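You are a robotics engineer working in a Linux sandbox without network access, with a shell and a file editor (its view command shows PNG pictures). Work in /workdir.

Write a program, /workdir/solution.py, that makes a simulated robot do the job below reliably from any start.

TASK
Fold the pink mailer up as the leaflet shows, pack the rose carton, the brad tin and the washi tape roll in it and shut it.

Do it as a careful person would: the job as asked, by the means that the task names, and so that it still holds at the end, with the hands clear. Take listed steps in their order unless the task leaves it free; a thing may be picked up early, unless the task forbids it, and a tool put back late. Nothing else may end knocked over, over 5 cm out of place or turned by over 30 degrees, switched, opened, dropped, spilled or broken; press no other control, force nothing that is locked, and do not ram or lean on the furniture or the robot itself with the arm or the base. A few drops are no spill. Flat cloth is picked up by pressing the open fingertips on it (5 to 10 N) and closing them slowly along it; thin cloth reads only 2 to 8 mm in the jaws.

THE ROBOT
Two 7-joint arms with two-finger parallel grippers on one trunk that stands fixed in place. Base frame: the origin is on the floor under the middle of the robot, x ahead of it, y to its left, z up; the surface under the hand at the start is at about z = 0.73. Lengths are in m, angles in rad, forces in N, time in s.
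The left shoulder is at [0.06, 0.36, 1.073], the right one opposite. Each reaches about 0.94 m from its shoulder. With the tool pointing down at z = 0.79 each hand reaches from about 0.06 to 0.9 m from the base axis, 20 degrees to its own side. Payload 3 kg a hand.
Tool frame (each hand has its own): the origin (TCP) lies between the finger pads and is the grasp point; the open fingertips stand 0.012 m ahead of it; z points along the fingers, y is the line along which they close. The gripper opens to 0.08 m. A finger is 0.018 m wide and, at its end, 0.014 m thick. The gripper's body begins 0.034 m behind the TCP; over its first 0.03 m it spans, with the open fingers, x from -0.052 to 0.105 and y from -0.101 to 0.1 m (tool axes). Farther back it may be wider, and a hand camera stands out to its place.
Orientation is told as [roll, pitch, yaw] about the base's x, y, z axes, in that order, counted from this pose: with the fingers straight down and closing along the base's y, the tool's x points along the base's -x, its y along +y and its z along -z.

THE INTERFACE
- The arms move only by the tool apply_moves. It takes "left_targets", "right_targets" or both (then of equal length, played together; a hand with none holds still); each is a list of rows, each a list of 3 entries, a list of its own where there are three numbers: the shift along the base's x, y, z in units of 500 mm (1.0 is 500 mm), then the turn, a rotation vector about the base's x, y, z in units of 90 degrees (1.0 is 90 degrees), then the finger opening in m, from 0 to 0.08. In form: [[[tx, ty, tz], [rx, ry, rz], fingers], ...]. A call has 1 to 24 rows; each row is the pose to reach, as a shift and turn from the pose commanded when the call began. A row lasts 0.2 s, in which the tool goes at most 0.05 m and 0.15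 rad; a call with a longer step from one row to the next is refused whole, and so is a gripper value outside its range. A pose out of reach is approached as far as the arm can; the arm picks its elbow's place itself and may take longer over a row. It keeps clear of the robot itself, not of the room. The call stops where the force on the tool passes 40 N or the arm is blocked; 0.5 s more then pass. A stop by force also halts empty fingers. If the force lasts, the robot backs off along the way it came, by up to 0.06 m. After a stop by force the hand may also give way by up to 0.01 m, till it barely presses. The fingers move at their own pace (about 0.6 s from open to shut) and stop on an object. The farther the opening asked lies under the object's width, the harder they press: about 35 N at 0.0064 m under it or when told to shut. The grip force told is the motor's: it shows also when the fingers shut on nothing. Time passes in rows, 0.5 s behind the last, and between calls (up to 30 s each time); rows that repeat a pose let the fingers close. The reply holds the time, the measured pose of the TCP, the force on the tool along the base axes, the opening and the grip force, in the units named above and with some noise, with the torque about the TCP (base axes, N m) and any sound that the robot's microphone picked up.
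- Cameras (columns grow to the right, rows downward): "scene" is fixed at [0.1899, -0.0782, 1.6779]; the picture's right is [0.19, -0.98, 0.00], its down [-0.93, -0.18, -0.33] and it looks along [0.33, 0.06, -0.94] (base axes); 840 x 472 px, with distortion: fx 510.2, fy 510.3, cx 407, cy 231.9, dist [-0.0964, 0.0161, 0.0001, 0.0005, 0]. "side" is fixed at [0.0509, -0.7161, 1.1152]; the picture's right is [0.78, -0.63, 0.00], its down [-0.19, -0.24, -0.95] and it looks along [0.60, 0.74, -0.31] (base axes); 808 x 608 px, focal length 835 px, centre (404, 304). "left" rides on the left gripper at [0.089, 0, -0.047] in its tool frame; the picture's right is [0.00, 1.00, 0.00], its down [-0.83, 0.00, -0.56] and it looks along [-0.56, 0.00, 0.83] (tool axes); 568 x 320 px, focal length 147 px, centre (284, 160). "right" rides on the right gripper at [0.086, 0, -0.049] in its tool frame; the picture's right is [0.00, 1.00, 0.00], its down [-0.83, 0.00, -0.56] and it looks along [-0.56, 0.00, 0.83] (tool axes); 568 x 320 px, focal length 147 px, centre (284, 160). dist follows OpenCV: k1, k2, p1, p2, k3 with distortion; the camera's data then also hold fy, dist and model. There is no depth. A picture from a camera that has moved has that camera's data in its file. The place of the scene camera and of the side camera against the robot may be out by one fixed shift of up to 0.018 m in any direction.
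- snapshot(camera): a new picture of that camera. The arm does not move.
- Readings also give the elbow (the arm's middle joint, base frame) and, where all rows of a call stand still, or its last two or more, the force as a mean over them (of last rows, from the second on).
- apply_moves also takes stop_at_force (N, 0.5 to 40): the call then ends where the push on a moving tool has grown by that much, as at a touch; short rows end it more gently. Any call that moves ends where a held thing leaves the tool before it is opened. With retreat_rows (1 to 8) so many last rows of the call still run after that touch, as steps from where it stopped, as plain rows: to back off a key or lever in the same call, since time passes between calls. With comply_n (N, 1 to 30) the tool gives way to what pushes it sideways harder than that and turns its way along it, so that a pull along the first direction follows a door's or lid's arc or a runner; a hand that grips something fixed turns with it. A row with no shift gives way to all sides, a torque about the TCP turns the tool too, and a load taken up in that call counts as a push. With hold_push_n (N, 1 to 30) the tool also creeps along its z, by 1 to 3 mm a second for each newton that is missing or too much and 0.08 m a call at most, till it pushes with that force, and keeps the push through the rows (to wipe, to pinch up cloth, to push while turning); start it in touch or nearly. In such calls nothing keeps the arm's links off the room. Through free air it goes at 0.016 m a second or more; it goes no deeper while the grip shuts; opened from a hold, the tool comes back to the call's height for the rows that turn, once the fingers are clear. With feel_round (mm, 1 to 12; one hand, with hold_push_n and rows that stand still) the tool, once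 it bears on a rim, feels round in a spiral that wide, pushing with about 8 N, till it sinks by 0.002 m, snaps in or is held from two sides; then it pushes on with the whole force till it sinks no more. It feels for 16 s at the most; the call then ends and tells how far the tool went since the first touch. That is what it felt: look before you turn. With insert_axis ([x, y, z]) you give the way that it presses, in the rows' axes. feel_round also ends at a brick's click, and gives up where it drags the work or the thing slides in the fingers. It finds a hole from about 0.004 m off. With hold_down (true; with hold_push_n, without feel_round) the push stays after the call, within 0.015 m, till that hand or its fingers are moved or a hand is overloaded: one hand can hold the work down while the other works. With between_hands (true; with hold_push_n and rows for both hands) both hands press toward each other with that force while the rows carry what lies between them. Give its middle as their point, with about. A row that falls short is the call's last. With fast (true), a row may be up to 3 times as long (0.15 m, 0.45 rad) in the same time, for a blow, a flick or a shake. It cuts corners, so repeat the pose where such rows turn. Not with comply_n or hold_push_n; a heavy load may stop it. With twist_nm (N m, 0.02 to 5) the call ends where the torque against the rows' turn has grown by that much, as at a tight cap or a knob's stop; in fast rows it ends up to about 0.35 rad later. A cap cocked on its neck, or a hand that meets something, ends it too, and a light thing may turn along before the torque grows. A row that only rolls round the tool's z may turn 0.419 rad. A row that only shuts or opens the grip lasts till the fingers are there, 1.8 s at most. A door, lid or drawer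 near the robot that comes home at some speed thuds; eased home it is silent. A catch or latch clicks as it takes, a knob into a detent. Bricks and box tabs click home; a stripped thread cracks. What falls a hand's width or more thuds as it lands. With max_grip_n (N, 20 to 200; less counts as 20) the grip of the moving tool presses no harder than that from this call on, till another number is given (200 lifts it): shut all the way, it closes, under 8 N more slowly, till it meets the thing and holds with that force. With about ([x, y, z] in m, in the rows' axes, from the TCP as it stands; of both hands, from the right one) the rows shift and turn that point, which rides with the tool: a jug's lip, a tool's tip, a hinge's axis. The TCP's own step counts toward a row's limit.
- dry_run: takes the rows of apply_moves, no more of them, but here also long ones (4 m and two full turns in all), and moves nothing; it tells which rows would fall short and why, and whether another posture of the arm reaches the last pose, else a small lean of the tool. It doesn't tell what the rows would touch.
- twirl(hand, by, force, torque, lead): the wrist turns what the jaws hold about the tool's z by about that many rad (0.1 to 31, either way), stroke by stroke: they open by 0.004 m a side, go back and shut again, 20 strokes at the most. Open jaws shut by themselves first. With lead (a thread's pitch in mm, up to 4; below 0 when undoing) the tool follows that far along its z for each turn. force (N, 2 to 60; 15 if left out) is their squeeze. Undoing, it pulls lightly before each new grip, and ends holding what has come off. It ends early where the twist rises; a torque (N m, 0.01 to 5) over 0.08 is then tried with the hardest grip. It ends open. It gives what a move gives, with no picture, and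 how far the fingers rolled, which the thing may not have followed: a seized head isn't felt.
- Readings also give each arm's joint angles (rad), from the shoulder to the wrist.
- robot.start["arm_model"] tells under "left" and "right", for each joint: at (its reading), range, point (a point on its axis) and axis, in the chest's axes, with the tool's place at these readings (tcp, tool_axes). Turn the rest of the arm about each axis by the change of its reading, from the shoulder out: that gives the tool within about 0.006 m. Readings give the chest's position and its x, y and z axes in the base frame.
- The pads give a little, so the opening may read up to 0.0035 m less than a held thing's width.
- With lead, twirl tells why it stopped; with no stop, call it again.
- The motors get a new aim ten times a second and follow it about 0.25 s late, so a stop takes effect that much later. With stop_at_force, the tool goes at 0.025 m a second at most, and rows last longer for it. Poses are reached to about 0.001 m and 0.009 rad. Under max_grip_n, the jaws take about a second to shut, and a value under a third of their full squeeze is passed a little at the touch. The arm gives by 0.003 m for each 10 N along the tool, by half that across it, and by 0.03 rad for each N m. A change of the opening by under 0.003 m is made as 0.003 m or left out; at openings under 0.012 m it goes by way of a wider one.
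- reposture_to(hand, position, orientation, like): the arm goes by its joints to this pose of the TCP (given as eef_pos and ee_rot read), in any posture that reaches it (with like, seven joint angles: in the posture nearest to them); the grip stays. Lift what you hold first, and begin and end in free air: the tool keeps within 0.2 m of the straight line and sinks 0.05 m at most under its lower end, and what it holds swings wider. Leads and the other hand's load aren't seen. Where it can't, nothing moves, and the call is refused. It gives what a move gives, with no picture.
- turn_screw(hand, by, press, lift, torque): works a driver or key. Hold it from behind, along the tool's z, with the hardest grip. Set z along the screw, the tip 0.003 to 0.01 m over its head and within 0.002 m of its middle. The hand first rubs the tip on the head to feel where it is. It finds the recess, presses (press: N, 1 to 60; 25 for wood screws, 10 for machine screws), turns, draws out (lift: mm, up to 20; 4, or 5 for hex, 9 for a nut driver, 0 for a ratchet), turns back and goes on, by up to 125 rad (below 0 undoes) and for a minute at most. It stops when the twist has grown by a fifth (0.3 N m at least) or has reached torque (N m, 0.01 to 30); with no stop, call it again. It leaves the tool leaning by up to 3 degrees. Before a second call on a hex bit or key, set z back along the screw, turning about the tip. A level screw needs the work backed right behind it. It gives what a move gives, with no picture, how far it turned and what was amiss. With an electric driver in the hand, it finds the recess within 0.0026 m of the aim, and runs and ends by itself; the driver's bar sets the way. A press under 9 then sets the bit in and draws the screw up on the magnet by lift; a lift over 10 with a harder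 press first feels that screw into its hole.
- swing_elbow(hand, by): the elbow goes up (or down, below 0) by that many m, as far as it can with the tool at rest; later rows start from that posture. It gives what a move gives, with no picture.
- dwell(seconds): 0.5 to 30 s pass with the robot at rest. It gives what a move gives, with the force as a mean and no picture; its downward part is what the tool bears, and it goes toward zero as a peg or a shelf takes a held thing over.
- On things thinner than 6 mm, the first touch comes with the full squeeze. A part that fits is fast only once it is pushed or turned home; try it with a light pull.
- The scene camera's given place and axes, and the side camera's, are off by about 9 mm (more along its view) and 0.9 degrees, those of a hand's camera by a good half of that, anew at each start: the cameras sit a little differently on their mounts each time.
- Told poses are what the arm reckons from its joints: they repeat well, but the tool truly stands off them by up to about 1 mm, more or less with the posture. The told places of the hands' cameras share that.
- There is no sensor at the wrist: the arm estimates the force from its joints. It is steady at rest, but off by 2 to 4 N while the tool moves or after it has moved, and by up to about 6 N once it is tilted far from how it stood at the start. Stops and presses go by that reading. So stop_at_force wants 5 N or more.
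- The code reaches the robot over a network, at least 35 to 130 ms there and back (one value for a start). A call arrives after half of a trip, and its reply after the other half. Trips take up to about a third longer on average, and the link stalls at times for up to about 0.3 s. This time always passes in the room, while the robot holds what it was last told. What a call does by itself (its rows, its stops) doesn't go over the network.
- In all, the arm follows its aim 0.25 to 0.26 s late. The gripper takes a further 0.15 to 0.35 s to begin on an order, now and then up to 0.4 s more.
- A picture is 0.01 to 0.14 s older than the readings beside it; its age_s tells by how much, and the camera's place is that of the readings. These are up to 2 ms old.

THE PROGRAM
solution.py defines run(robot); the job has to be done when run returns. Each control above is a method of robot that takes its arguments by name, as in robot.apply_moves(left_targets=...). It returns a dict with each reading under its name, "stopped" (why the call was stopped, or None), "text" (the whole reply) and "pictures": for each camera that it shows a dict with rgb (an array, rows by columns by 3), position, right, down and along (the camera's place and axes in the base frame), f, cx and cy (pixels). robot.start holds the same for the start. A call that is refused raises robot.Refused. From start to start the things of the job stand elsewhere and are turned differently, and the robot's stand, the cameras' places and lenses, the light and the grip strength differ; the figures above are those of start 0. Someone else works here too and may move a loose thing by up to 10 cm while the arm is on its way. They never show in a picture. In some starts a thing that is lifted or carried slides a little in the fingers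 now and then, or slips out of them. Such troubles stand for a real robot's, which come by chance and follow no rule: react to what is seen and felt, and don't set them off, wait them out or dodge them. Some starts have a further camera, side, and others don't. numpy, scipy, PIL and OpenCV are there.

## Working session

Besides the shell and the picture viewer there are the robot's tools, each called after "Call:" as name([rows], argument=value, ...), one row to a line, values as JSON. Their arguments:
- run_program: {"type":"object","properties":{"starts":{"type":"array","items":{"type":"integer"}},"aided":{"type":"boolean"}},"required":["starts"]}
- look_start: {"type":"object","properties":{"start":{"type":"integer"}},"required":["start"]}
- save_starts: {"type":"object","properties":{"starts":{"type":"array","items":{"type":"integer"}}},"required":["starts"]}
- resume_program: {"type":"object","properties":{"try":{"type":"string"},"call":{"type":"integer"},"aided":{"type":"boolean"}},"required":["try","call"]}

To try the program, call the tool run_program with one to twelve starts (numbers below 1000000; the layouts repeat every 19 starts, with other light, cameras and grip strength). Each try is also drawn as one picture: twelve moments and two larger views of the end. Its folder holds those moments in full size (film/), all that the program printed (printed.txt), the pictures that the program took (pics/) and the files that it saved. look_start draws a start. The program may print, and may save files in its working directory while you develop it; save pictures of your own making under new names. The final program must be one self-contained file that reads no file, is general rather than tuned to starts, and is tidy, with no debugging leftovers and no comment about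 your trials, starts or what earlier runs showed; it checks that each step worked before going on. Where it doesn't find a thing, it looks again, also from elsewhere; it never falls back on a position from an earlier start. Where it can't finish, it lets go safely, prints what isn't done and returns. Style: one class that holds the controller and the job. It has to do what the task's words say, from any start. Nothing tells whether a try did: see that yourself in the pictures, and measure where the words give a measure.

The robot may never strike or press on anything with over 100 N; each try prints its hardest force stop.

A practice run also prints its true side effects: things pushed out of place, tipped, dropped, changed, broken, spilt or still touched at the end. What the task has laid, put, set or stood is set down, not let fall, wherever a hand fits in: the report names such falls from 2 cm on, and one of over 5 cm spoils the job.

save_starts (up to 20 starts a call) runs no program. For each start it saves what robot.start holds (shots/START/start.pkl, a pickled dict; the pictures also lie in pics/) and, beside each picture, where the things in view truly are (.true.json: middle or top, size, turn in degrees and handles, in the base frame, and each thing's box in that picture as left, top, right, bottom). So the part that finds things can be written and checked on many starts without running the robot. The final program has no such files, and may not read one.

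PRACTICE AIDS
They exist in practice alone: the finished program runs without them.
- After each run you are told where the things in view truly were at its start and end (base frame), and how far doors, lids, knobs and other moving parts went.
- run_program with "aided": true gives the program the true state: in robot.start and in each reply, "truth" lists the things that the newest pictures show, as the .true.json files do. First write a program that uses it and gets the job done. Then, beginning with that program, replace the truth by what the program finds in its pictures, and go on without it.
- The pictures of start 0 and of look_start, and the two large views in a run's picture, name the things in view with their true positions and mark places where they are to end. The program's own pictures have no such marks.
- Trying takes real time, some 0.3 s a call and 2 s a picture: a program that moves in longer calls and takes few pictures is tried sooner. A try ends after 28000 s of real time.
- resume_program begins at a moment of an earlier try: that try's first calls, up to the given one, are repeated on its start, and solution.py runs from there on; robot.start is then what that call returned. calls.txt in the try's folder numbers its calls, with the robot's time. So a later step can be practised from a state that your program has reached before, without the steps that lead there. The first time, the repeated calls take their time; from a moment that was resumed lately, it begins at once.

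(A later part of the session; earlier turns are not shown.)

```bash
cd /workdir; grep -n "def " dev/stages.py
```

```text
2:def kf(s, pt, R, off, o): R = s.B @ R; return (s.tcp(pt, R, off), R, o)
3:def front(s):
7:    def at(u, z): return kf(s, (X, -51.5 - u, z), rx(-1) @ rz(180) @ R0, (0, -29, 12), .03)
8:    def k1(a): return at(50 * cosd(a) + 1.7 * sind(a), 1.5 + 50 * sind(a) - 1.7 * cosd(a))
11:    def at2(u, z, t=0): return kf(s, (X - 10, -51.5 - u, z), rx(t) @ rz(90) @ R0, (-9, 0, 12), .03)
12:    def k2(a): t = I(a, [25, 60, 90, 140], [0, 15, 22, 22]); return at2(*edge_pt([52.5], [a], t, I(a, [15, 65, 140], [9, 10, 7]), 0), t)
16:def back(s):
21:    def at(u, z): return kf(s, (X, 51.5 + u, z), R0, (0, -14, 12), 0.)
22:    def k1(a): return at(*edge_pt(L, [a, 1.15 * a, .35 * a], 0, 0, 2))
28:    def at2(u, z, t): return kf(s, (X, 51.5 + u, z), rx(-t) @ rz(-90) @ R0, (-9, 0, 12), .02)
29:    def k2(a):
37:    def pinch(a, l, o, back=0, gam=35):
43:    def k3(a): return pinch(a, I(a, [a0, 70, 90, 143], [l0 + 3, 10, -5, -60]), 0.)
50:def W(s, g, k):
54:def holder(w, o, up=0, X=-55, lean=28, h=43):
57:def sup(R, o, n, f):
59:def kback(e, w, off=0, up=0):
65:def kfront(e, w, off=0, up=0):
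69:def grab(s, g, w=71, **kw):
73:def ungrab(s, g, w=73, **kw):
76:def carry(s, g, c, yaw):
80:def ears(s, g):
82:    def kb(e, **kw): return W(s, g, kback(e, I(e, [0, 20, 60, 90, 135], [72, 80, 80, 72, 64]), **kw))
87:    def kq(e, **kw): return W(s, g, kfront(e, 88, **kw))
91:def roll(k, phi):
93:def sidekey(Ei, rho, o, Y=-20, lead=False):
96:def onpanel(a, b, d):
98:def onp(t, b, d):
100:def shape(A):
104:def tools(s, g):
107:    def go(*k, **kw):
112:    def log(t, cams=('scene', 'left', 'right')):
116:def raise_side(s, g, w=75):
118:    def pad(E, rho=42):
120:    def ka(a): return pad(edge_pt(SL, [a, I(a, [7, 35], [8, 22]), 0], 42, I(a, [20, 50], [10, 16]), 0) + V(83.2, 0))
127:def roll_in(s, g, first, w, skip=False):
129:    def k1(a, off=0):
132:    def k2(A, pre=0):
136:def approach(s, g, first, w, k1, k2):
143:def close_in(s, g, first, w, k2):
157:def grab2(s, g, w0, w):
161:def ungrab2(s, g, w):
164:def presshold(s, g, wf=71, wb=66):
166:    def c1(w): return 51.5 + 51 * cosd(w) - 22 * sind(w), 1.5 + 51 * sind(w) + 22 * cosd(w)
167:    def k(t, dz, X=-85):
176:def Wh(s, h, k): return (s.P(*k[0]), s.B @ k[1], k[2] / 1000)
177:def pack(s):
185:        def k(z, o=0): return Wh(s, h, (V(X, Y + off, z) - Rl[:, 2] * 12, Rl, o))
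188:            def q(x, z): return Wh(s, h, (V(x, Y - 4, z) - Rl[:, 2] * 12, Rl, 0))
192:def fold_tuck(s, g, l0):
194:    def k(l, e, lean, o, d=28, up=0):
199:    def pre(up): p, R, o = k(l0, 0, -10, 3, up=up); return p, R, 50
202:    def k1(e): l = I(e, [0, 40, 90], [l1, -40, -58]); return k(l, e, l + e, 0)
204:    def k2(e, o=0): l = I(e, [50, 90], [-30, -58]); return k(l, e, l + e, 0)[:2] + (o,)
206:def fold_wing(s, g, l0, l1=None):
208:    def k(l, e, o, back=0, gam=48):
215:def sideholder(o, up=0, lean=25): R = rx(lean) @ rz(90) @ R0; return V(-79.8, -22, 45) - up * R[:, 2], R, o
216:def grab3(s, g):
219:def ungrab3(s, g):
222:def wingkey(l, e, d, yaw, o, out=0, lam=None):
228:def drivekey(l, d, o=40, yaw=24):
233:def lower_lid(s, l0):
235:    def both(ks, **kw): return s.path(right=[W(s, 1, x) for x in ks], left=[W(s, -1, x) for x in ks], **kw)
236:    def log(t): s.ang(t, ['scene'], *N)
242:def crush(s, l0):
245:    def k(x, h, o, d=64): return Rl @ V(x, 104.4 + d, 1.5 + h) + t - R @ V(-8.7, o / 2, 11.7), R, o
246:    def ke(e, out=0): return k(73.5 + 42 * cosd(e) + out, 42 * sind(e) - I(e, [47, 90], [5, 10]), 46)
247:    def both(ks, **kw): return s.path(right=[W(s, 1, x) for x in ks], left=[W(s, -1, x) for x in ks], **kw)
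248:    def log(t): s.ang(t, ['scene'], *N); print(s.last['left_opening'], s.last['left_grasp_force'], s.force('left'))
```

```bash
cd /workdir && cat runs/055_start5/printed.txt | cut -c1-260; tail -150 runs/055_start5/calls.txt | cut -c1-200 | head -80
```

```text
== #65 t=0 raise the back wall
  #72 t=107 raise_back 0.1s q=0.86  [ 475.  -60. -180.]  moved [ 1.  -0.2  0.6] err [-1.5 -1.1 -0.4] |  | 
   #75 z [4.9, 170.1] [[-1.0, 2.0, 12.0], [0.0, -1.0, 0.0]]
   #76 z [4.9, 170.2] [[-2.0, 3.0, 14.0], [0.0, -1.0, 0.0]]
   #77 z [4.9, 170.2] [[-2.0, 3.0, 17.0], [0.0, -1.0, 0.0]]
   #78 z [4.8, 170.2] [[-2.0, 4.0, 19.0], [0.0, -1.0, 0.0]]
   #79 z [4.8, 0.5] [[-2.0, 4.0, 19.0], [0.0, -0.0, 6.0]]
   #80 z [4.8, 0.6] [[-2.0, 4.0, 19.0], [1.0, -2.0, 1.0]]
   #81 z [4.8, 127.3] [[-2.0, 4.0, 19.0], [1.0, -0.0, 1.0]]
   #82 z [4.8, 150.2] [[-2.0, 4.0, 19.0], [0.0, 1.0, 0.0]]
   #83 z [4.8, 217.7] [[-2.0, 4.0, 19.0], [0.0, 1.0, -0.0]]
  #86 t=130 watch_lid 0.2s q=0.88  [ 475.  -61. -180.]  moved [1.5 0.1 0.4] err [-0.9 -0.9 -0.8] | bac -0 | fro 68-4
   #87 z [4.8, 25.3] [[-3.0, 4.0, 20.0], [0.0, 1.0, 1.0]]
   #88 z [4.8, 2.4] [[-3.0, 5.0, 21.0], [0.0, -2.0, 0.0]]
   #89 z [4.8, 125.9] [[-2.0, 4.0, 19.0], [0.0, -0.0, -1.0]]
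   #90 z [4.8, 157.9] [[-2.0, 3.0, 19.0], [1.0, -1.0, 2.0]]
   #91 z [4.8, 184.6] [[-2.0, 3.0, 19.0], [1.0, 1.0, 1.0]]
   #92 z [4.9, 218.2] [[-2.0, 2.0, 19.0], [0.0, 1.0, -0.0]]
  #95 t=147 watch_lid 0.2s q=0.83  [ 475.  -61. -180.]  moved [0.9 0.9 0.8] err [-1.3 -1.1 -0.9] | bac 31 lid 18 | fro 68-4 lid 18+10
     OVERRIDE
   #96 z [4.9, 152.7] [[-2.0, 1.0, 19.0], [2.0, 0.0, -0.0]]
   #97 z [4.9, 153.1] [[-2.0, 1.0, 19.0], [2.0, 0.0, -1.0]]
   #98 z [4.9, 68.4] [[-2.0, 2.0, 19.0], [2.0, 1.0, -1.0]]
   #99 z [4.9, 68.5] [[-2.0, 1.0, 18.0], [0.0, 2.0, -0.0]]
  #113 t=182 raise_back 0.2s q=0.86  [ 475.  -60. -180.]  moved [1.3 2.1 0.9] err [-1.1 -0.7 -0.4] | bac 69 lid -24 | bac 69+4 lid -24-5 LBear -6+6 RBear -6+6
== #113 t=182 fold the right ears in
  #118 t=188 hold_front 0.1s q=0.79  [ 475.  -60. -180.]  moved [1.1 0.7 0.4] err [ 0.8  0.8 -0.2] | fro 68 | LBear -6+6
  #125 t=198 carry 0.1s q=0.71  [496. -60. -90.]  moved [ 1.  0. -0.] err [-1.2  0.   0.5] |  | LBear -6+6
  #139 t=231 fold_ears 0.2s q=0.69  [496. -60. -90.]  moved [ 1.2 -0.  -0.5] err [-1.1  0.7  0.3] | RFear 70 RBear 65 | LBear -6+6 RBear 65-5
== #139 t=231 fold the left ears in
  #148 t=244 hold_front 0.2s q=0.79  [496. -61. -90.]  moved [ 1.1 -1.7 -0.3] err [-1.7  1.6  0. ] | fro 68 | RBear 65-4
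  #155 t=251 carry 0.1s q=0.74  [ 495. -131.  -90.]  moved [ 0. -1.  0.] err [-2.9  1.2 -0.4] |  | RBear 65-4
  #169 t=284 fold_ears 0.2s q=0.76  [ 495. -132.  -90.]  moved [ 2.9 -2.2  0.4] err [-2.7  2.1 -0.4] | LFear 68 LBear 63 | 
== #169 t=284 raise the left wall
  #174 t=287 carry 0.1s q=0.73  [ 497. -127.  -90.]  moved [ 2. -2.  0.] err [-1.8  1.4 -0.1] |  | 
  #190 t=310 raise_side 0.2s q=0.73  [ 498. -127.  -90.]  moved [ 2.8 -1.4  0.1] err [-2.7  1.6 -0.3] | Lout 40 Ltop 1 | Lout 40+6 Ltop 1-10
     OVERRIDE
== #190 t=310 raise the right wall
  #199 t=322 hold_front 0.2s q=0.77  [ 498. -127.  -90.]  moved [0. 0. 0.] err [-0.3  0.4  0.1] | fro 68 | 
  #206 t=328 carry 0.1s q=0.73  [495. -61. -90.]  moved [ 0. -1.  0.] err [-1.3 -1.1 -0.1] |  | 
  #222 t=351 raise_side 0.2s q=0.75  [495. -61. -90.]  moved [1.3 1.1 0.1] err [-0.8 -1.6  0. ] | Rout 41 Rtop 1 | Rout 41+7 Rtop 1-10
     OVERRIDE
== #222 t=351 roll the right wall in
  #226 t=352 carry 0.1s q=0.67  [495. -61. -90.]  moved [ 0.8  1.6 -0. ] err [-0.9 -1.6 -0. ] |  | 
  #238 t=369 square_walls 0.1s q=0.67  [495. -59. -90.]  moved [0.9 3.6 0. ] err [1.1 0.2 0.1] |  | RFear 102+4 RBear 100+7
   #245 force [14.  3.] [roll_side_in:1020 square_walls:987]
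  #266 t=411 roll_side_in 0.2s q=0.84  [495. -60. -90.]  moved [-1.1 -1.2 -0.1] err [ 0.3  1.7 -0.1] | Rout 90 Rtop 70 Rinn 107 | LBear 74+16 Rinn 107-17
     OVERRIDE
== #266 t=411 roll the left wall in
  #271 t=414 hold_front 0.2s q=0.74  [495. -60. -90.]  moved [-0.3 -1.7  0.1] err [ 0.5  2.7 -0.1] | fro 87 | 
  #278 t=420 carry 0.1s q=0.61  [ 495. -127.  -90.]  moved [ 0. -2. -0.] err [-0.6 -0.3  0. ] |  | LFear 80+9
     OVERRIDE
   #284 STOP stopped in row 16 (left hand): the held thing left the tool; the commanded pose is now the measured one [roll_side_in:1021]
   #285 STOP stopped in row 17 (left hand): the held thing left the tool; the commanded pose is now the measured one [roll_side_in:1021]
   #289 heard: click
  #303 t=459 roll_side_in 0.2s q=0.64  [ 495. -127.  -90.]  moved [ 0.6  0.3 -0. ] err [-0.6 -0.8  0.2] | Lout 89 Ltop 90 Linn 90 | Lout 89-15 Rtop 64+7 Rinn 81+25
     OVERRIDE
  #307 t=460 carry 0.1s q=0.69  [480. -58. -90.]  moved [0. 2. 0.] err [-0.5  2.9  0.1] |  | Rout 86-5
== #310 t=467 pack the rose carton
  #315 spot 480 {'roll': [0.5, 0.2, 90.0], 'carton': [-0.0, -0.8, 179.0], 'tin': [0.0, -0.8, 90.0]} missing []
  #320 spot 150 {'carton': [-0.1, -0.4, 179.0], 'tin': [82.8, 48.4, 90.0]} missing []
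     OVERRIDE
   #325 STOP stopped in row 3 (left hand): the held thing left the tool; the commanded pose is now the measured one [pack:1080]
  #329 t=484 pack 0.2s q=0.73  [481. -66. -87.]  moved [  1.5 -10.9   2.9] err [ 0.8 -0.3 -0.3] |  | Rinn 63+18
     OVERRIDE
pack the rose carton: the rose carton is not in the jaws
   peek trouble #332 [-0.8  0.3  0.3] 0 fro 88 bac 88 lid -30 LFear 89 LBear 89 Lout 89 Ltop 90 Linn 90 Rinn 63 [1. 0. 0.] [0. 1. 1.]
dev end
183 305.0 s apply_moves
184 305.8 s apply_moves
185 306.8 s apply_moves
186 309.4 s reposture_to
187 310.2 s apply_moves
188 310.4 s snapshot
189 310.5 s snapshot
190 310.8 s snapshot
191 311.6 s apply_moves
192 314.9 s apply_moves
193 316.2 s reposture_to
194 317.8 s apply_moves
195 320.2 s reposture_to
196 321.5 s apply_moves
197 321.6 s snapshot
198 321.7 s snapshot
199 322.0 s snapshot
200 323.6 s apply_moves
201 326.0 s apply_moves
202 327.0 s apply_moves
203 328.2 s apply_moves
204 328.3 s snapshot
205 328.5 s snapshot
206 328.7 s snapshot
207 330.8 s reposture_to
208 331.6 s apply_moves
209 333.2 s apply_moves
210 334.4 s apply_moves
211 336.2 s apply_moves
212 338.2 s apply_moves
213 341.4 s apply_moves
214 344.6 s apply_moves
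215 346.0 s apply_moves
216 346.8 s apply_moves
217 347.8 s apply_moves
218 350.0 s reposture_to
219 350.8 s apply_moves
220 350.9 s snapshot
221 351.0 s snapshot
222 351.3 s snapshot
223 352.1 s apply_moves
224 352.3 s snapshot
225 352.4 s snapshot
226 352.6 s snapshot
227 355.0 s reposture_to
228 356.4 s apply_moves
229 357.4 s apply_moves
230 361.4 s apply_moves
231 362.8 s apply_moves
232 363.6 s apply_moves
233 366.6 s apply_moves
234 368.0 s reposture_to
235 369.4 s apply_moves
236 369.5 s snapshot
237 369.6 s snapshot
238 369.8 s snapshot
239 373.0 s apply_moves
240 373.8 s apply_moves
241 374.6 s apply_moves
242 375.4 s apply_moves
243 376.2 s apply_moves
244 379.2 s apply_moves
245 381.0 s apply_moves
246 384.8 s apply_moves
247 390.2 s apply_moves
248 391.0 s apply_moves
249 391.8 s apply_moves
250 392.6 s apply_moves
251 393.4 s apply_moves
252 395.4 s apply_moves
253 396.2 s apply_moves
254 397.0 s apply_moves
255 398.2 s apply_moves
256 399.6 s apply_moves
257 401.1 s apply_moves
258 402.1 s apply_moves
259 403.5 s reposture_to
260 405.4 s apply_moves
261 406.5 s apply_moves
262 409.4 s reposture_to
```

```bash
cd /workdir && sed -n 93,176p dev/stages.py; cat dev/shut.py
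```

```text
def sidekey(Ei, rho, o, Y=-20, lead=False):
    R = ry(rho) @ rz(-90) @ rz(180) @ R0
    return V(Ei[0], Y, Ei[1]) - R @ V(0, o / 2 + 14 * lead, 12), R, o
def onpanel(a, b, d):
    p, t = chain([53, 6.8, d], [a, b, b]); return p + 1.5 * V(sind(t), -cosd(t)) + V(83.2, 0)
def onp(t, b, d):
    p, a = chain([53, 6.8, d], [90, t, b]); return p + 1.5 * V(sind(a), -cosd(a)) + V(83.2, 0)
def shape(A):
    th = 270 - A
    t = min(I(A, [180, 228], [66, 98]), np.degrees(np.arccos(np.clip((2.9 + 54 * cosd(th) + 1.5 * sind(th) - 54.5) / 6.8, -1, 1))))
    return t, A - 90 - t
def tools(s, g):
    h, m = ('right', 'left')[::g]; n = 'right ' if g > 0 else 'left '
    N = (n + 'outer wall', n + 'wall top', n + 'inner wall', 'back wall', 'front wall', n + 'back ear', n + 'front ear')
    def go(*k, **kw):
        rep = s.path(**{h: [W(s, g, x) for x in k]}, **kw)
        if 'click' in rep['text']: s.tail(rep)
        if rep['stopped']: s.sync(m); rep = s.path(**{h: [W(s, g, k[-1])]}, step=.004)
        return rep
    def log(t, cams=('scene', 'left', 'right')):
        for c in cams: s.snap(c)
        b = s.T['pink mailer']; print(t, [s.T.get('pink mailer ' + x, {}).get('now') for x in N], b['centre'], b['yaw'], np.round(s.force(h)), np.round(s.force(m)), s.last[h + '_opening'], s.last[h + '_eef_pos'][2])
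    return h, m, go, log
def raise_side(s, g, w=75):
    h, m, go, log = tools(s, g); H = holder(w, 0)
    def pad(E, rho=42):
        R = ry(rho) @ rz(90) @ R0; return V(E[0], -20, E[1]) - R @ V(0, -40, 12), R, 80
    def ka(a): return pad(edge_pt(SL, [a, I(a, [7, 35], [8, 22]), 0], 42, I(a, [20, 50], [10, 16]), 0) + V(83.2, 0))
    p, R, o = W(s, g, pad((215, 110))); s.post(h, p, R, 35, o)
    s.path(**{m: [W(s, g, roll(H, 7))]}, astep=.03); go(pad((212, 40)), step=.03); go(pad((208, 18)), pad((185, 18)), step=.008); log('under', [h])
    s.path(**{m: [W(s, g, H), W(s, g, (H[0] - V(0, 0, 4), H[1], 0))]}, step=.003, astep=.03); log('down', [h]); a0 = 7
    for a in (28, 60, 91): go(*[ka(x) for x in np.linspace(a0, a, 8)[1:]]); a0 = a; log('A%d' % a, ['scene', h])
    go(*[ka(x) for x in (80, 65, 50, 40)]); k = ka(40); go((k[0] + V(50, 0, 0), k[1], 80), (k[0] + V(105, 0, 10), k[1], 20)); log('rel')
    s.path(**{m: [W(s, g, H)]})
def roll_in(s, g, first, w, skip=False):
    h, m, go, log = tools(s, g); H = holder(w, 0); D = 39
    def k1(a, off=0):
        b = I(a, [25, 45, 80, 90], [10, 14, 50, 82]); rho = I(a, [25, 60], [22, 36]); o = I(a, [25, 60], [20, 52])
        return sidekey(edge_pt(SL, [a, .75 * b, .25 * b], rho, 10, 0) + V(83.2 + off, 0), rho, o, -15, True)
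    def k2(A, pre=0):
        Ei = onp(*shape(A), D); rho = I(A, [180, 215, 248], [36, 18, 0]); return sidekey(Ei, rho, max((84.7 - Ei[0]) / cosd(rho) - pre, 0), -15)
    if not skip: approach(s, g, first, w, k1, k2)
    close_in(s, g, first, w, k2)
def approach(s, g, first, w, k1, k2):
    h, m, go, log = tools(s, g); H = holder(w, 0)
    p, R, o = W(s, g, k1(30, 20)); s.post(h, p + V(0, 0, .06), R, 35, o); s.path(**{m: [W(s, g, (H[0] - V(0, 0, 4), H[1], 0))]}, step=.003); go(k1(30, 20), k1(30)); a0 = 30
    for a in (60, 90): go(*[k1(x) for x in np.linspace(a0, a, 8)[1:]]); a0 = a; log('B%d' % a, ['scene', h])
    go(k2(176), k2(178), k2(180), k2(180), step=.01); log('180')
    if first:
        k = holder(w, 30); s.path(**{m: [W(s, g, H)] + [W(s, g, k)] * 3 + [W(s, g, (k[0] + V(0, -15, 55), k[1], 30)), W(s, g, (V(-130, -60, 190), R0, 30))]}, step=.03)
def close_in(s, g, first, w, k2):
    h, m, go, log = tools(s, g); H = holder(w, 0)
    if first:
        log('free'); s.c[:2] = s.T['pink mailer']['centre'][:2]; presshold(s, g, 73); s.cmd[m][2] = s.last[m + '_opening']; s.press(m, 14, 6, hold_down=True); log('pressed')
        s.c[:2] = s.T['pink mailer']['centre'][:2]
    A0 = 180
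    for A in (248, 270): go(*[k2(x) for x in np.linspace(A0, A, int(A - A0) // (4 if A < 250 else 2) + 2)[1:]]); A0 = A; log('A%d' % A)
    k = k2(270, 0); go(k, k); f0 = s.force(h)
    for d in (8, 12, 14, 16):
        rep = go((k[0] - V(0, 0, d), k[1], k[2]), step=.002); log('down%d' % d, ['scene'])
        if (s.force(h) - f0)[2] > 20: break
    go((k[0] - V(0, 0, 7), k[1], k[2]), step=.003); go(*[(k[0] - V(0, 0, 6), k[1], o) for o in (15, 22, 30)], (k[0] + V(0, 0, 60), k[1], 30), (k[0] + V(60, 0, 150), k[1], 30), step=.02); log('up')
    if first: s.sync(m); s.go(m, s.cmd[m][0] + V(0, 0, .012), step=.004); s.go(m, s.cmd[m][0] + s.B @ V(-g * .02, -.02, .12)); log('alone')
    else: s.path(**{m: [W(s, g, H)]})
def grab2(s, g, w0, w):
    h = 'left' if g > 0 else 'right'; s.snap('scene'); s.boxpose(); p, R, o = W(s, g, holder(w0, 40, 70)); s.post(h, p + V(0, 0, .02), R, 55, o)
    s.path(**{h: [W(s, g, holder(w0, 40, 40)), W(s, g, holder(w0, 40))]}, step=.025)
    s.path(**{h: [W(s, g, holder(w0, o)) for o in (25, 12, 0, 0, 0)] + [W(s, g, holder(w, 0))]}); s.snap('scene'); s.boxpose()
def ungrab2(s, g, w):
    h = 'left' if g > 0 else 'right'; k = holder(w, 30)
    s.path(**{h: [W(s, g, k)] * 3 + [W(s, g, (k[0] + V(0, -15, 55), k[1], 30)), W(s, g, (V(-130, -60, 190), R0, 30)), W(s, g, (V(-240, -60, 210), R0, 30))]}, step=.03)
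def presshold(s, g, wf=71, wb=66):
    h = 'left' if g > 0 else 'right'; R = ry(-20) @ R0
    def c1(w): return 51.5 + 51 * cosd(w) - 22 * sind(w), 1.5 + 51 * sind(w) + 22 * cosd(w)
    def k(t, dz, X=-85):
        (yf, zf), (yb, zb) = c1(wf + (90 - wf) * t), c1(wb + (90 - wb) * t)
        return W(s, g, (V(X, (yb - yf) / 2, (zf + zb) / 2 + dz) - R @ V(0, 0, 12), R, min(80, 80 + yf + yb - c1(wf)[0] - c1(wb)[0])))
    p, Q, o = k(0, 80); s.post(h, p, Q, 45, o); s.go(h, *k(0, 10), step=.03); s.go(h, *k(0, 2), step=.004); f0 = s.force(h)
    for d in range(0, 10):
        s.go(h, *k(0, -d)); f = s.force(h) - f0
        if f[2] > 10: break
    s.ang('press %d %s' % (d, np.round(f, 1)), ['scene', h], 'back wall', 'front wall')
    s.path(**{h: [k(t, -d, I(t, [0, .45], [-85, -76.5])) for t in np.linspace(0, 1.08, 13)[1:]]}); s.ang('closed', ['scene', h], 'back wall', 'front wall', 'left back ear', 'left front ear', 'left outer wall'); s.show('', [h])
def Wh(s, h, k): return (s.P(*k[0]), s.B @ k[1], k[2] / 1000)
def lidk(l, k):
    Rl, t = frames({'back': 90.5, 'lid': l - .5})['lid']; return Rl @ (k[0] + V(0, 104.4, 1.5)) + t, Rl @ k[1], k[2]
def side_R(t): return np.c_[V(cosd(t), -sind(t), 0), V(0, 0, 1), V(-sind(t), -cosd(t), 0)]
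def wing_pinch(e, o, back=0):
    Q = ry(-e); R = side_R(66); return V(72, 0, 0) + Q @ (V(31, 62, 0) - back * R[:, 2]), Q @ R, o
def wing_push(x, h, o): R = side_R(66); return V(x, 62, h) - R @ V(-8.7, o / 2, 11.7), R, o
def wing_edge(e, out=0): return wing_push(73.5 + 42 * cosd(e) + out, 42 * sind(e) - I(e, [47, 90], [5, 10]), 46)
def tuck_pinch(e, o, back=0):
    Q = rx(e); R = side_R(0); return V(20, 99.6, 0) + Q @ V(0, 38 + back, 0), Q @ R, o
def tuck_push(d, h, o): R = side_R(0); return V(20, d, h) - R @ V(0, o / 2, 12), R, o
def tuck_edge(e, out=0): return tuck_push(101 + 46 * cosd(e) + out, 46 * sind(e) - I(e, [47, 90], [6, 9]), 50)
def flaps(s):
    N = ('lid', 'tuck flap', 'left lid wing', 'right lid wing'); s.snap('scene'); s.boxpose(); l0 = s.T['pink mailer lid']['now']
    def Lk(l, k): return W(s, -1, lidk(l, k))
    def Rk(l, k): return W(s, 1, lidk(l, k))
    def log(t, *c): s.ang(t, ['scene', *c], *N); print('    ', np.round(s.force('left')), np.round(s.force('right')), s.last['left_opening'], s.last['right_opening'])
    def post(h, k): s.post(h, k[0], k[1], 45, k[2])
    post('left', Lk(l0, wing_pinch(0, 50, 70))); s.path(left=[Lk(l0, wing_pinch(0, 50))], step=.02); s.snap('left')
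    hold = wing_pinch(0, 0); s.path(left=[Lk(l0, wing_pinch(0, o)) for o in (35, 22, 12, 0, 0, 0)] + [Lk(-15, hold)]); log('held')
    post('right', Rk(-15, tuck_pinch(0, 40, 60))); s.path(right=[Rk(-15, tuck_pinch(0, o)) for o in (40, 25, 12, 0, 0, 0)], step=.02)
    E = list(np.linspace(0, 84, 12)[1:]) + [70, 56, 42]; Ls = [I(e, [0, 84], [-15, -40]) for e in E]
    s.path(left=[Lk(l, hold) for l in Ls], right=[Rk(l, tuck_pinch(e, 0)) for l, e in zip(Ls, E)]); l = Ls[-1]
    s.path(right=[Rk(l, tuck_pinch(42, o)) for o in (15, 25, 25)] + [Rk(l, tuck_pinch(42, 25, 40))], step=.02); log('tuck creased', 'right')
    l = -35; p, R, o = Rk(l, wing_pinch(0, 40, 70)); s.path(right=[(s.cmd['right'][0] + s.B @ V(.1, 0, 0), None, None)]); s.path(left=[Lk(l, hold)]); post('right', (p, R, o))
    def wing(h, K):
        s.path(**{h: [K(l, wing_pinch(e, 0)) for e in list(np.linspace(0, 75, 10)[1:]) + [62, 49, 36]] + [K(l, wing_pinch(36, o)) for o in (15, 25, 25)] + [K(l, wing_pinch(36, 25, 36))]}, step=.02); log('wing creased', h)
        s.path(**{h: [K(l, wing_edge(35, 22))]}, step=.02); s.path(**{h: [K(l, wing_edge(35, 3))]}, step=.008); s.snap(h)
        s.path(**{h: [K(l, wing_edge(e)) for e in np.linspace(35, 94, 10)]}); log('wing 94')
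        s.path(**{h: [K(l, wing_push(*x)) for x in ((62, 30, 40), (54, 26, 32), (46, 20, 24), (42, 14, 17), (42, 8, 10))] + [K(l, wing_push(42, 6.5, 8)[:2] + (0,))] * 3}, step=.005); log('wing flat')
    s.path(right=[Rk(l, wing_pinch(0, o)) for o in (40, 25, 12, 0, 0, 0)], step=.02); wing('right', Rk); wing('left', Lk)
    def both(ks, **kw): s.path(left=[Lk(*k) for k in ks], right=[Rk(*k) for k in ks], **kw)
    both([(l, wing_push(42, o - 3, o)) for o in (20, 30, 42, 56)] + [(l, wing_push(100, 53, 56))], step=.012); log('rest', 'left', 'right')
    s.path(left=[(s.cmd['left'][0] + s.B @ V(-.06, 0, .05), None, None)], right=[(s.cmd['right'][0] + s.B @ V(.06, 0, .05), None, None)])
def pin(z, X=79, o=22, Y=-25, t=78): R = ry(t) @ R0; return V(X, Y, z) - R @ V(-8.7, 0, 11.7), R, o
def corner(l, o, rel=-52, d=56, off=0, X=-25):
    R = rx(rel) @ side_R(0); return lidk(l, (V(X, d, -1.5 - off) - R @ V(0, -o / 2, 12), R, o))
def shove(l, d=0, off=0, X=-25):
    d += I(l, [-32, 0], [94, 84]); R = rx(I(l, [-32, 0, 46], [-8, -38, -86])) @ side_R(0); return lidk(l, (V(X, d, -1.5 - off) - R @ V(0, 14, 12), R, 0))
def wedge(l, e, a=29, d=68):
    v = V(99.6 + a * cosd(e) + 1.5 * sind(e) - d, a * sind(e) - 1.5 * cosd(e) + 1.5); return corner(l, np.hypot(*v), -np.degrees(np.arctan2(v[0], v[1])), d)
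def shut(s):
    N = ('lid', 'tuck flap', 'left lid wing', 'right lid wing'); s.snap('scene'); s.boxpose(); l0 = s.T['pink mailer lid']['now']
    def log(t, *c): s.ang(t, ['scene', *c], *N); print('    ', np.round(s.force('left')), np.round(s.force('right')), s.last['right_eef_pos'][2])
    def L(*k, **kw):
        if s.path(left=[W(s, -1, x) for x in k], **kw)['stopped']: raise SystemError('stop')
    def Rr(*k, **kw):
        lc = list(s.cmd['left']); rep = s.path(right=[W(s, 1, x) for x in k], **kw)
        if 'heard' in rep['text']: s.tail(rep)
        if rep['stopped']:
            log('stopped', 'left', 'right')
            if 'held thing' not in rep['stopped']: raise SystemError('stop')
            s.sync('left'); s.path(left=[lc], step=.002); s.path(right=[W(s, 1, k[-1])], step=.004)
    k = corner; s.go('right', s.cmd['right'][0] + V(0, 0, .1))
    p, Q, o = W(s, 1, shove(l0, 8, 10, 170)); s.post('right', p, Q, 45, o); log('over')
    p, Q, o = W(s, -1, pin(110, 140)); s.post('left', p, Q, 40, o)
    L(pin(72), step=.03); s.snap('left'); L(pin(58), step=.005); f0 = s.force('left')
    for d in range(0, 9):
        L(pin(56 - d)); f = s.force('left') - f0
        if f[2] > 11: break
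    log('pin %d' % d, 'left')
    Rr(shove(l0, 8, 10), shove(l0, 0, 8), step=.03); log('on', 'right')
    Rr(*[shove(l) for l in np.linspace(l0, 46, 16)]); log('46', 'right', 'left')
    Rr(k(46, 0, -92, 70), k(46, 30, -94, 69), k(46, 58, -92, 68), k(46, 60, -82, 68), wedge(46, 36)); log('over', 'right', 'left')
    for e0, e1 in ((38, 75), (75, 108)): Rr(*[wedge(I(e, [38, 108], [46, 54]), e) for e in np.linspace(e0, e1, 8)]); log('e%d' % e1, 'left')
    Rr(*[wedge(l, 108) for l in np.linspace(54, 70, 8)[1:]]); log('70', 'left'); p, Q, o = wedge(70, 108)
    Rr(k(71, 44, -44, 68), k(72, 50, -56, 68), k(74, 50, -72, 68), k(75, 50, -84, 68)); log('open', 'left')
    L(pin(58), step=.004); L(pin(62, 110), step=.01); log('unpinned', 'left')
    Rr(k(76, 48, -96, 68), k(78, 30, -98, 68), k(80, 12, -96, 68), k(84, 12, -93, 68)); log('84', 'left'); f0 = s.force('right')
    for d in range(-4, 16, 2):
        p, Q, o = k(90, 12, -90, 68); Rr((p - V(0, 0, d), Q, o)); f = s.force('right') - f0; s.ang('%d %s' % (d, np.round(f)), ['left'], *N)
        if f[2] > 15: break
    log('pressed'); Rr((p + V(0, 0, 10), Q, o), step=.004); Rr((p + V(0, 0, 120), Q, o)); L(pin(130, 160)); log('end', 'left', 'right')
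    s.take(s.r.dwell(seconds=20)); log('later', 'left', 'right')
def pack(s):
    h = 'left'
    for name, w, a, b, off, tilt in (('rose carton', 40, (-21, 14), (-23, 20), -8, 8), ('brad tin', 44, (22, 16), (23, 26), -3, 8), ('washi tape roll', 44, (4, -23), (5, -14), -5, 0)):
        s.snap('scene'); s.boxpose(); t = s.T[name]; c = V(*t['centre']); Rl = rx(tilt) @ rz(90) @ R0; yb = np.degrees(np.arctan2(s.B[1, 0], s.B[0, 0]))
        yaw = yb + ((t['yaw'] + 90 - yb + 90) % 180 - 90) if 'carton' in name else yb
        Q = rz(yaw); R = Q @ Rl; tipz = .736 + .0115; p = V(c[0], c[1], tipz) + Q @ V(0, off, 0) / 1000 - R[:, 2] * .012
        s.post(h, p + V(0, 0, .09), R, 25, .065); s.go(h, p + V(0, 0, .03)); s.go(h, p, step=.01); s.path(left=[(p, R, 0)] * 2, max_grip_n=20); print('grip', s.last['left_opening'], s.last['left_grasp_force'])
        s.go(h, p + V(0, 0, .1), step=.03)
        def k(c, z, o=0): return Wh(s, h, (V(c[0], c[1] + off, z) - Rl[:, 2] * 12, Rl, o))
        s.path(left=[k(a, 110), k(a, 30)], step=.03); s.path(left=[k(a, 17), k(b, 16.5), k(b, 15.2)], step=.004); s.show('set', [h]); s.path(left=[k(b, 15.2, w + 4)] * 3 + [k(b, 100, w + 4)], step=.02)
        if 'carton' in name:
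            def q(x, z): return Wh(s, h, (V(x, b[1] - 2, z) - Rl[:, 2] * 12, Rl, 0))
            s.path(left=[q(22, 60), q(22, 15)], step=.02); s.go(h, *q(-4.5, 15), step=.005); s.path(left=[q(6, 15), q(6, 100)], step=.03)
        s.snap(h); print(name, [np.round((V(*s.T[n]['centre']) - s.c) @ s.B * 1000) for n in ('rose carton', 'brad tin', 'washi tape roll')], s.T[name]['yaw'], s.T['pink mailer']['centre'])
    s.path(left=[s.cmd[h]], max_grip_n=200); s.go(h, s.P(-220, 0, 200))
```

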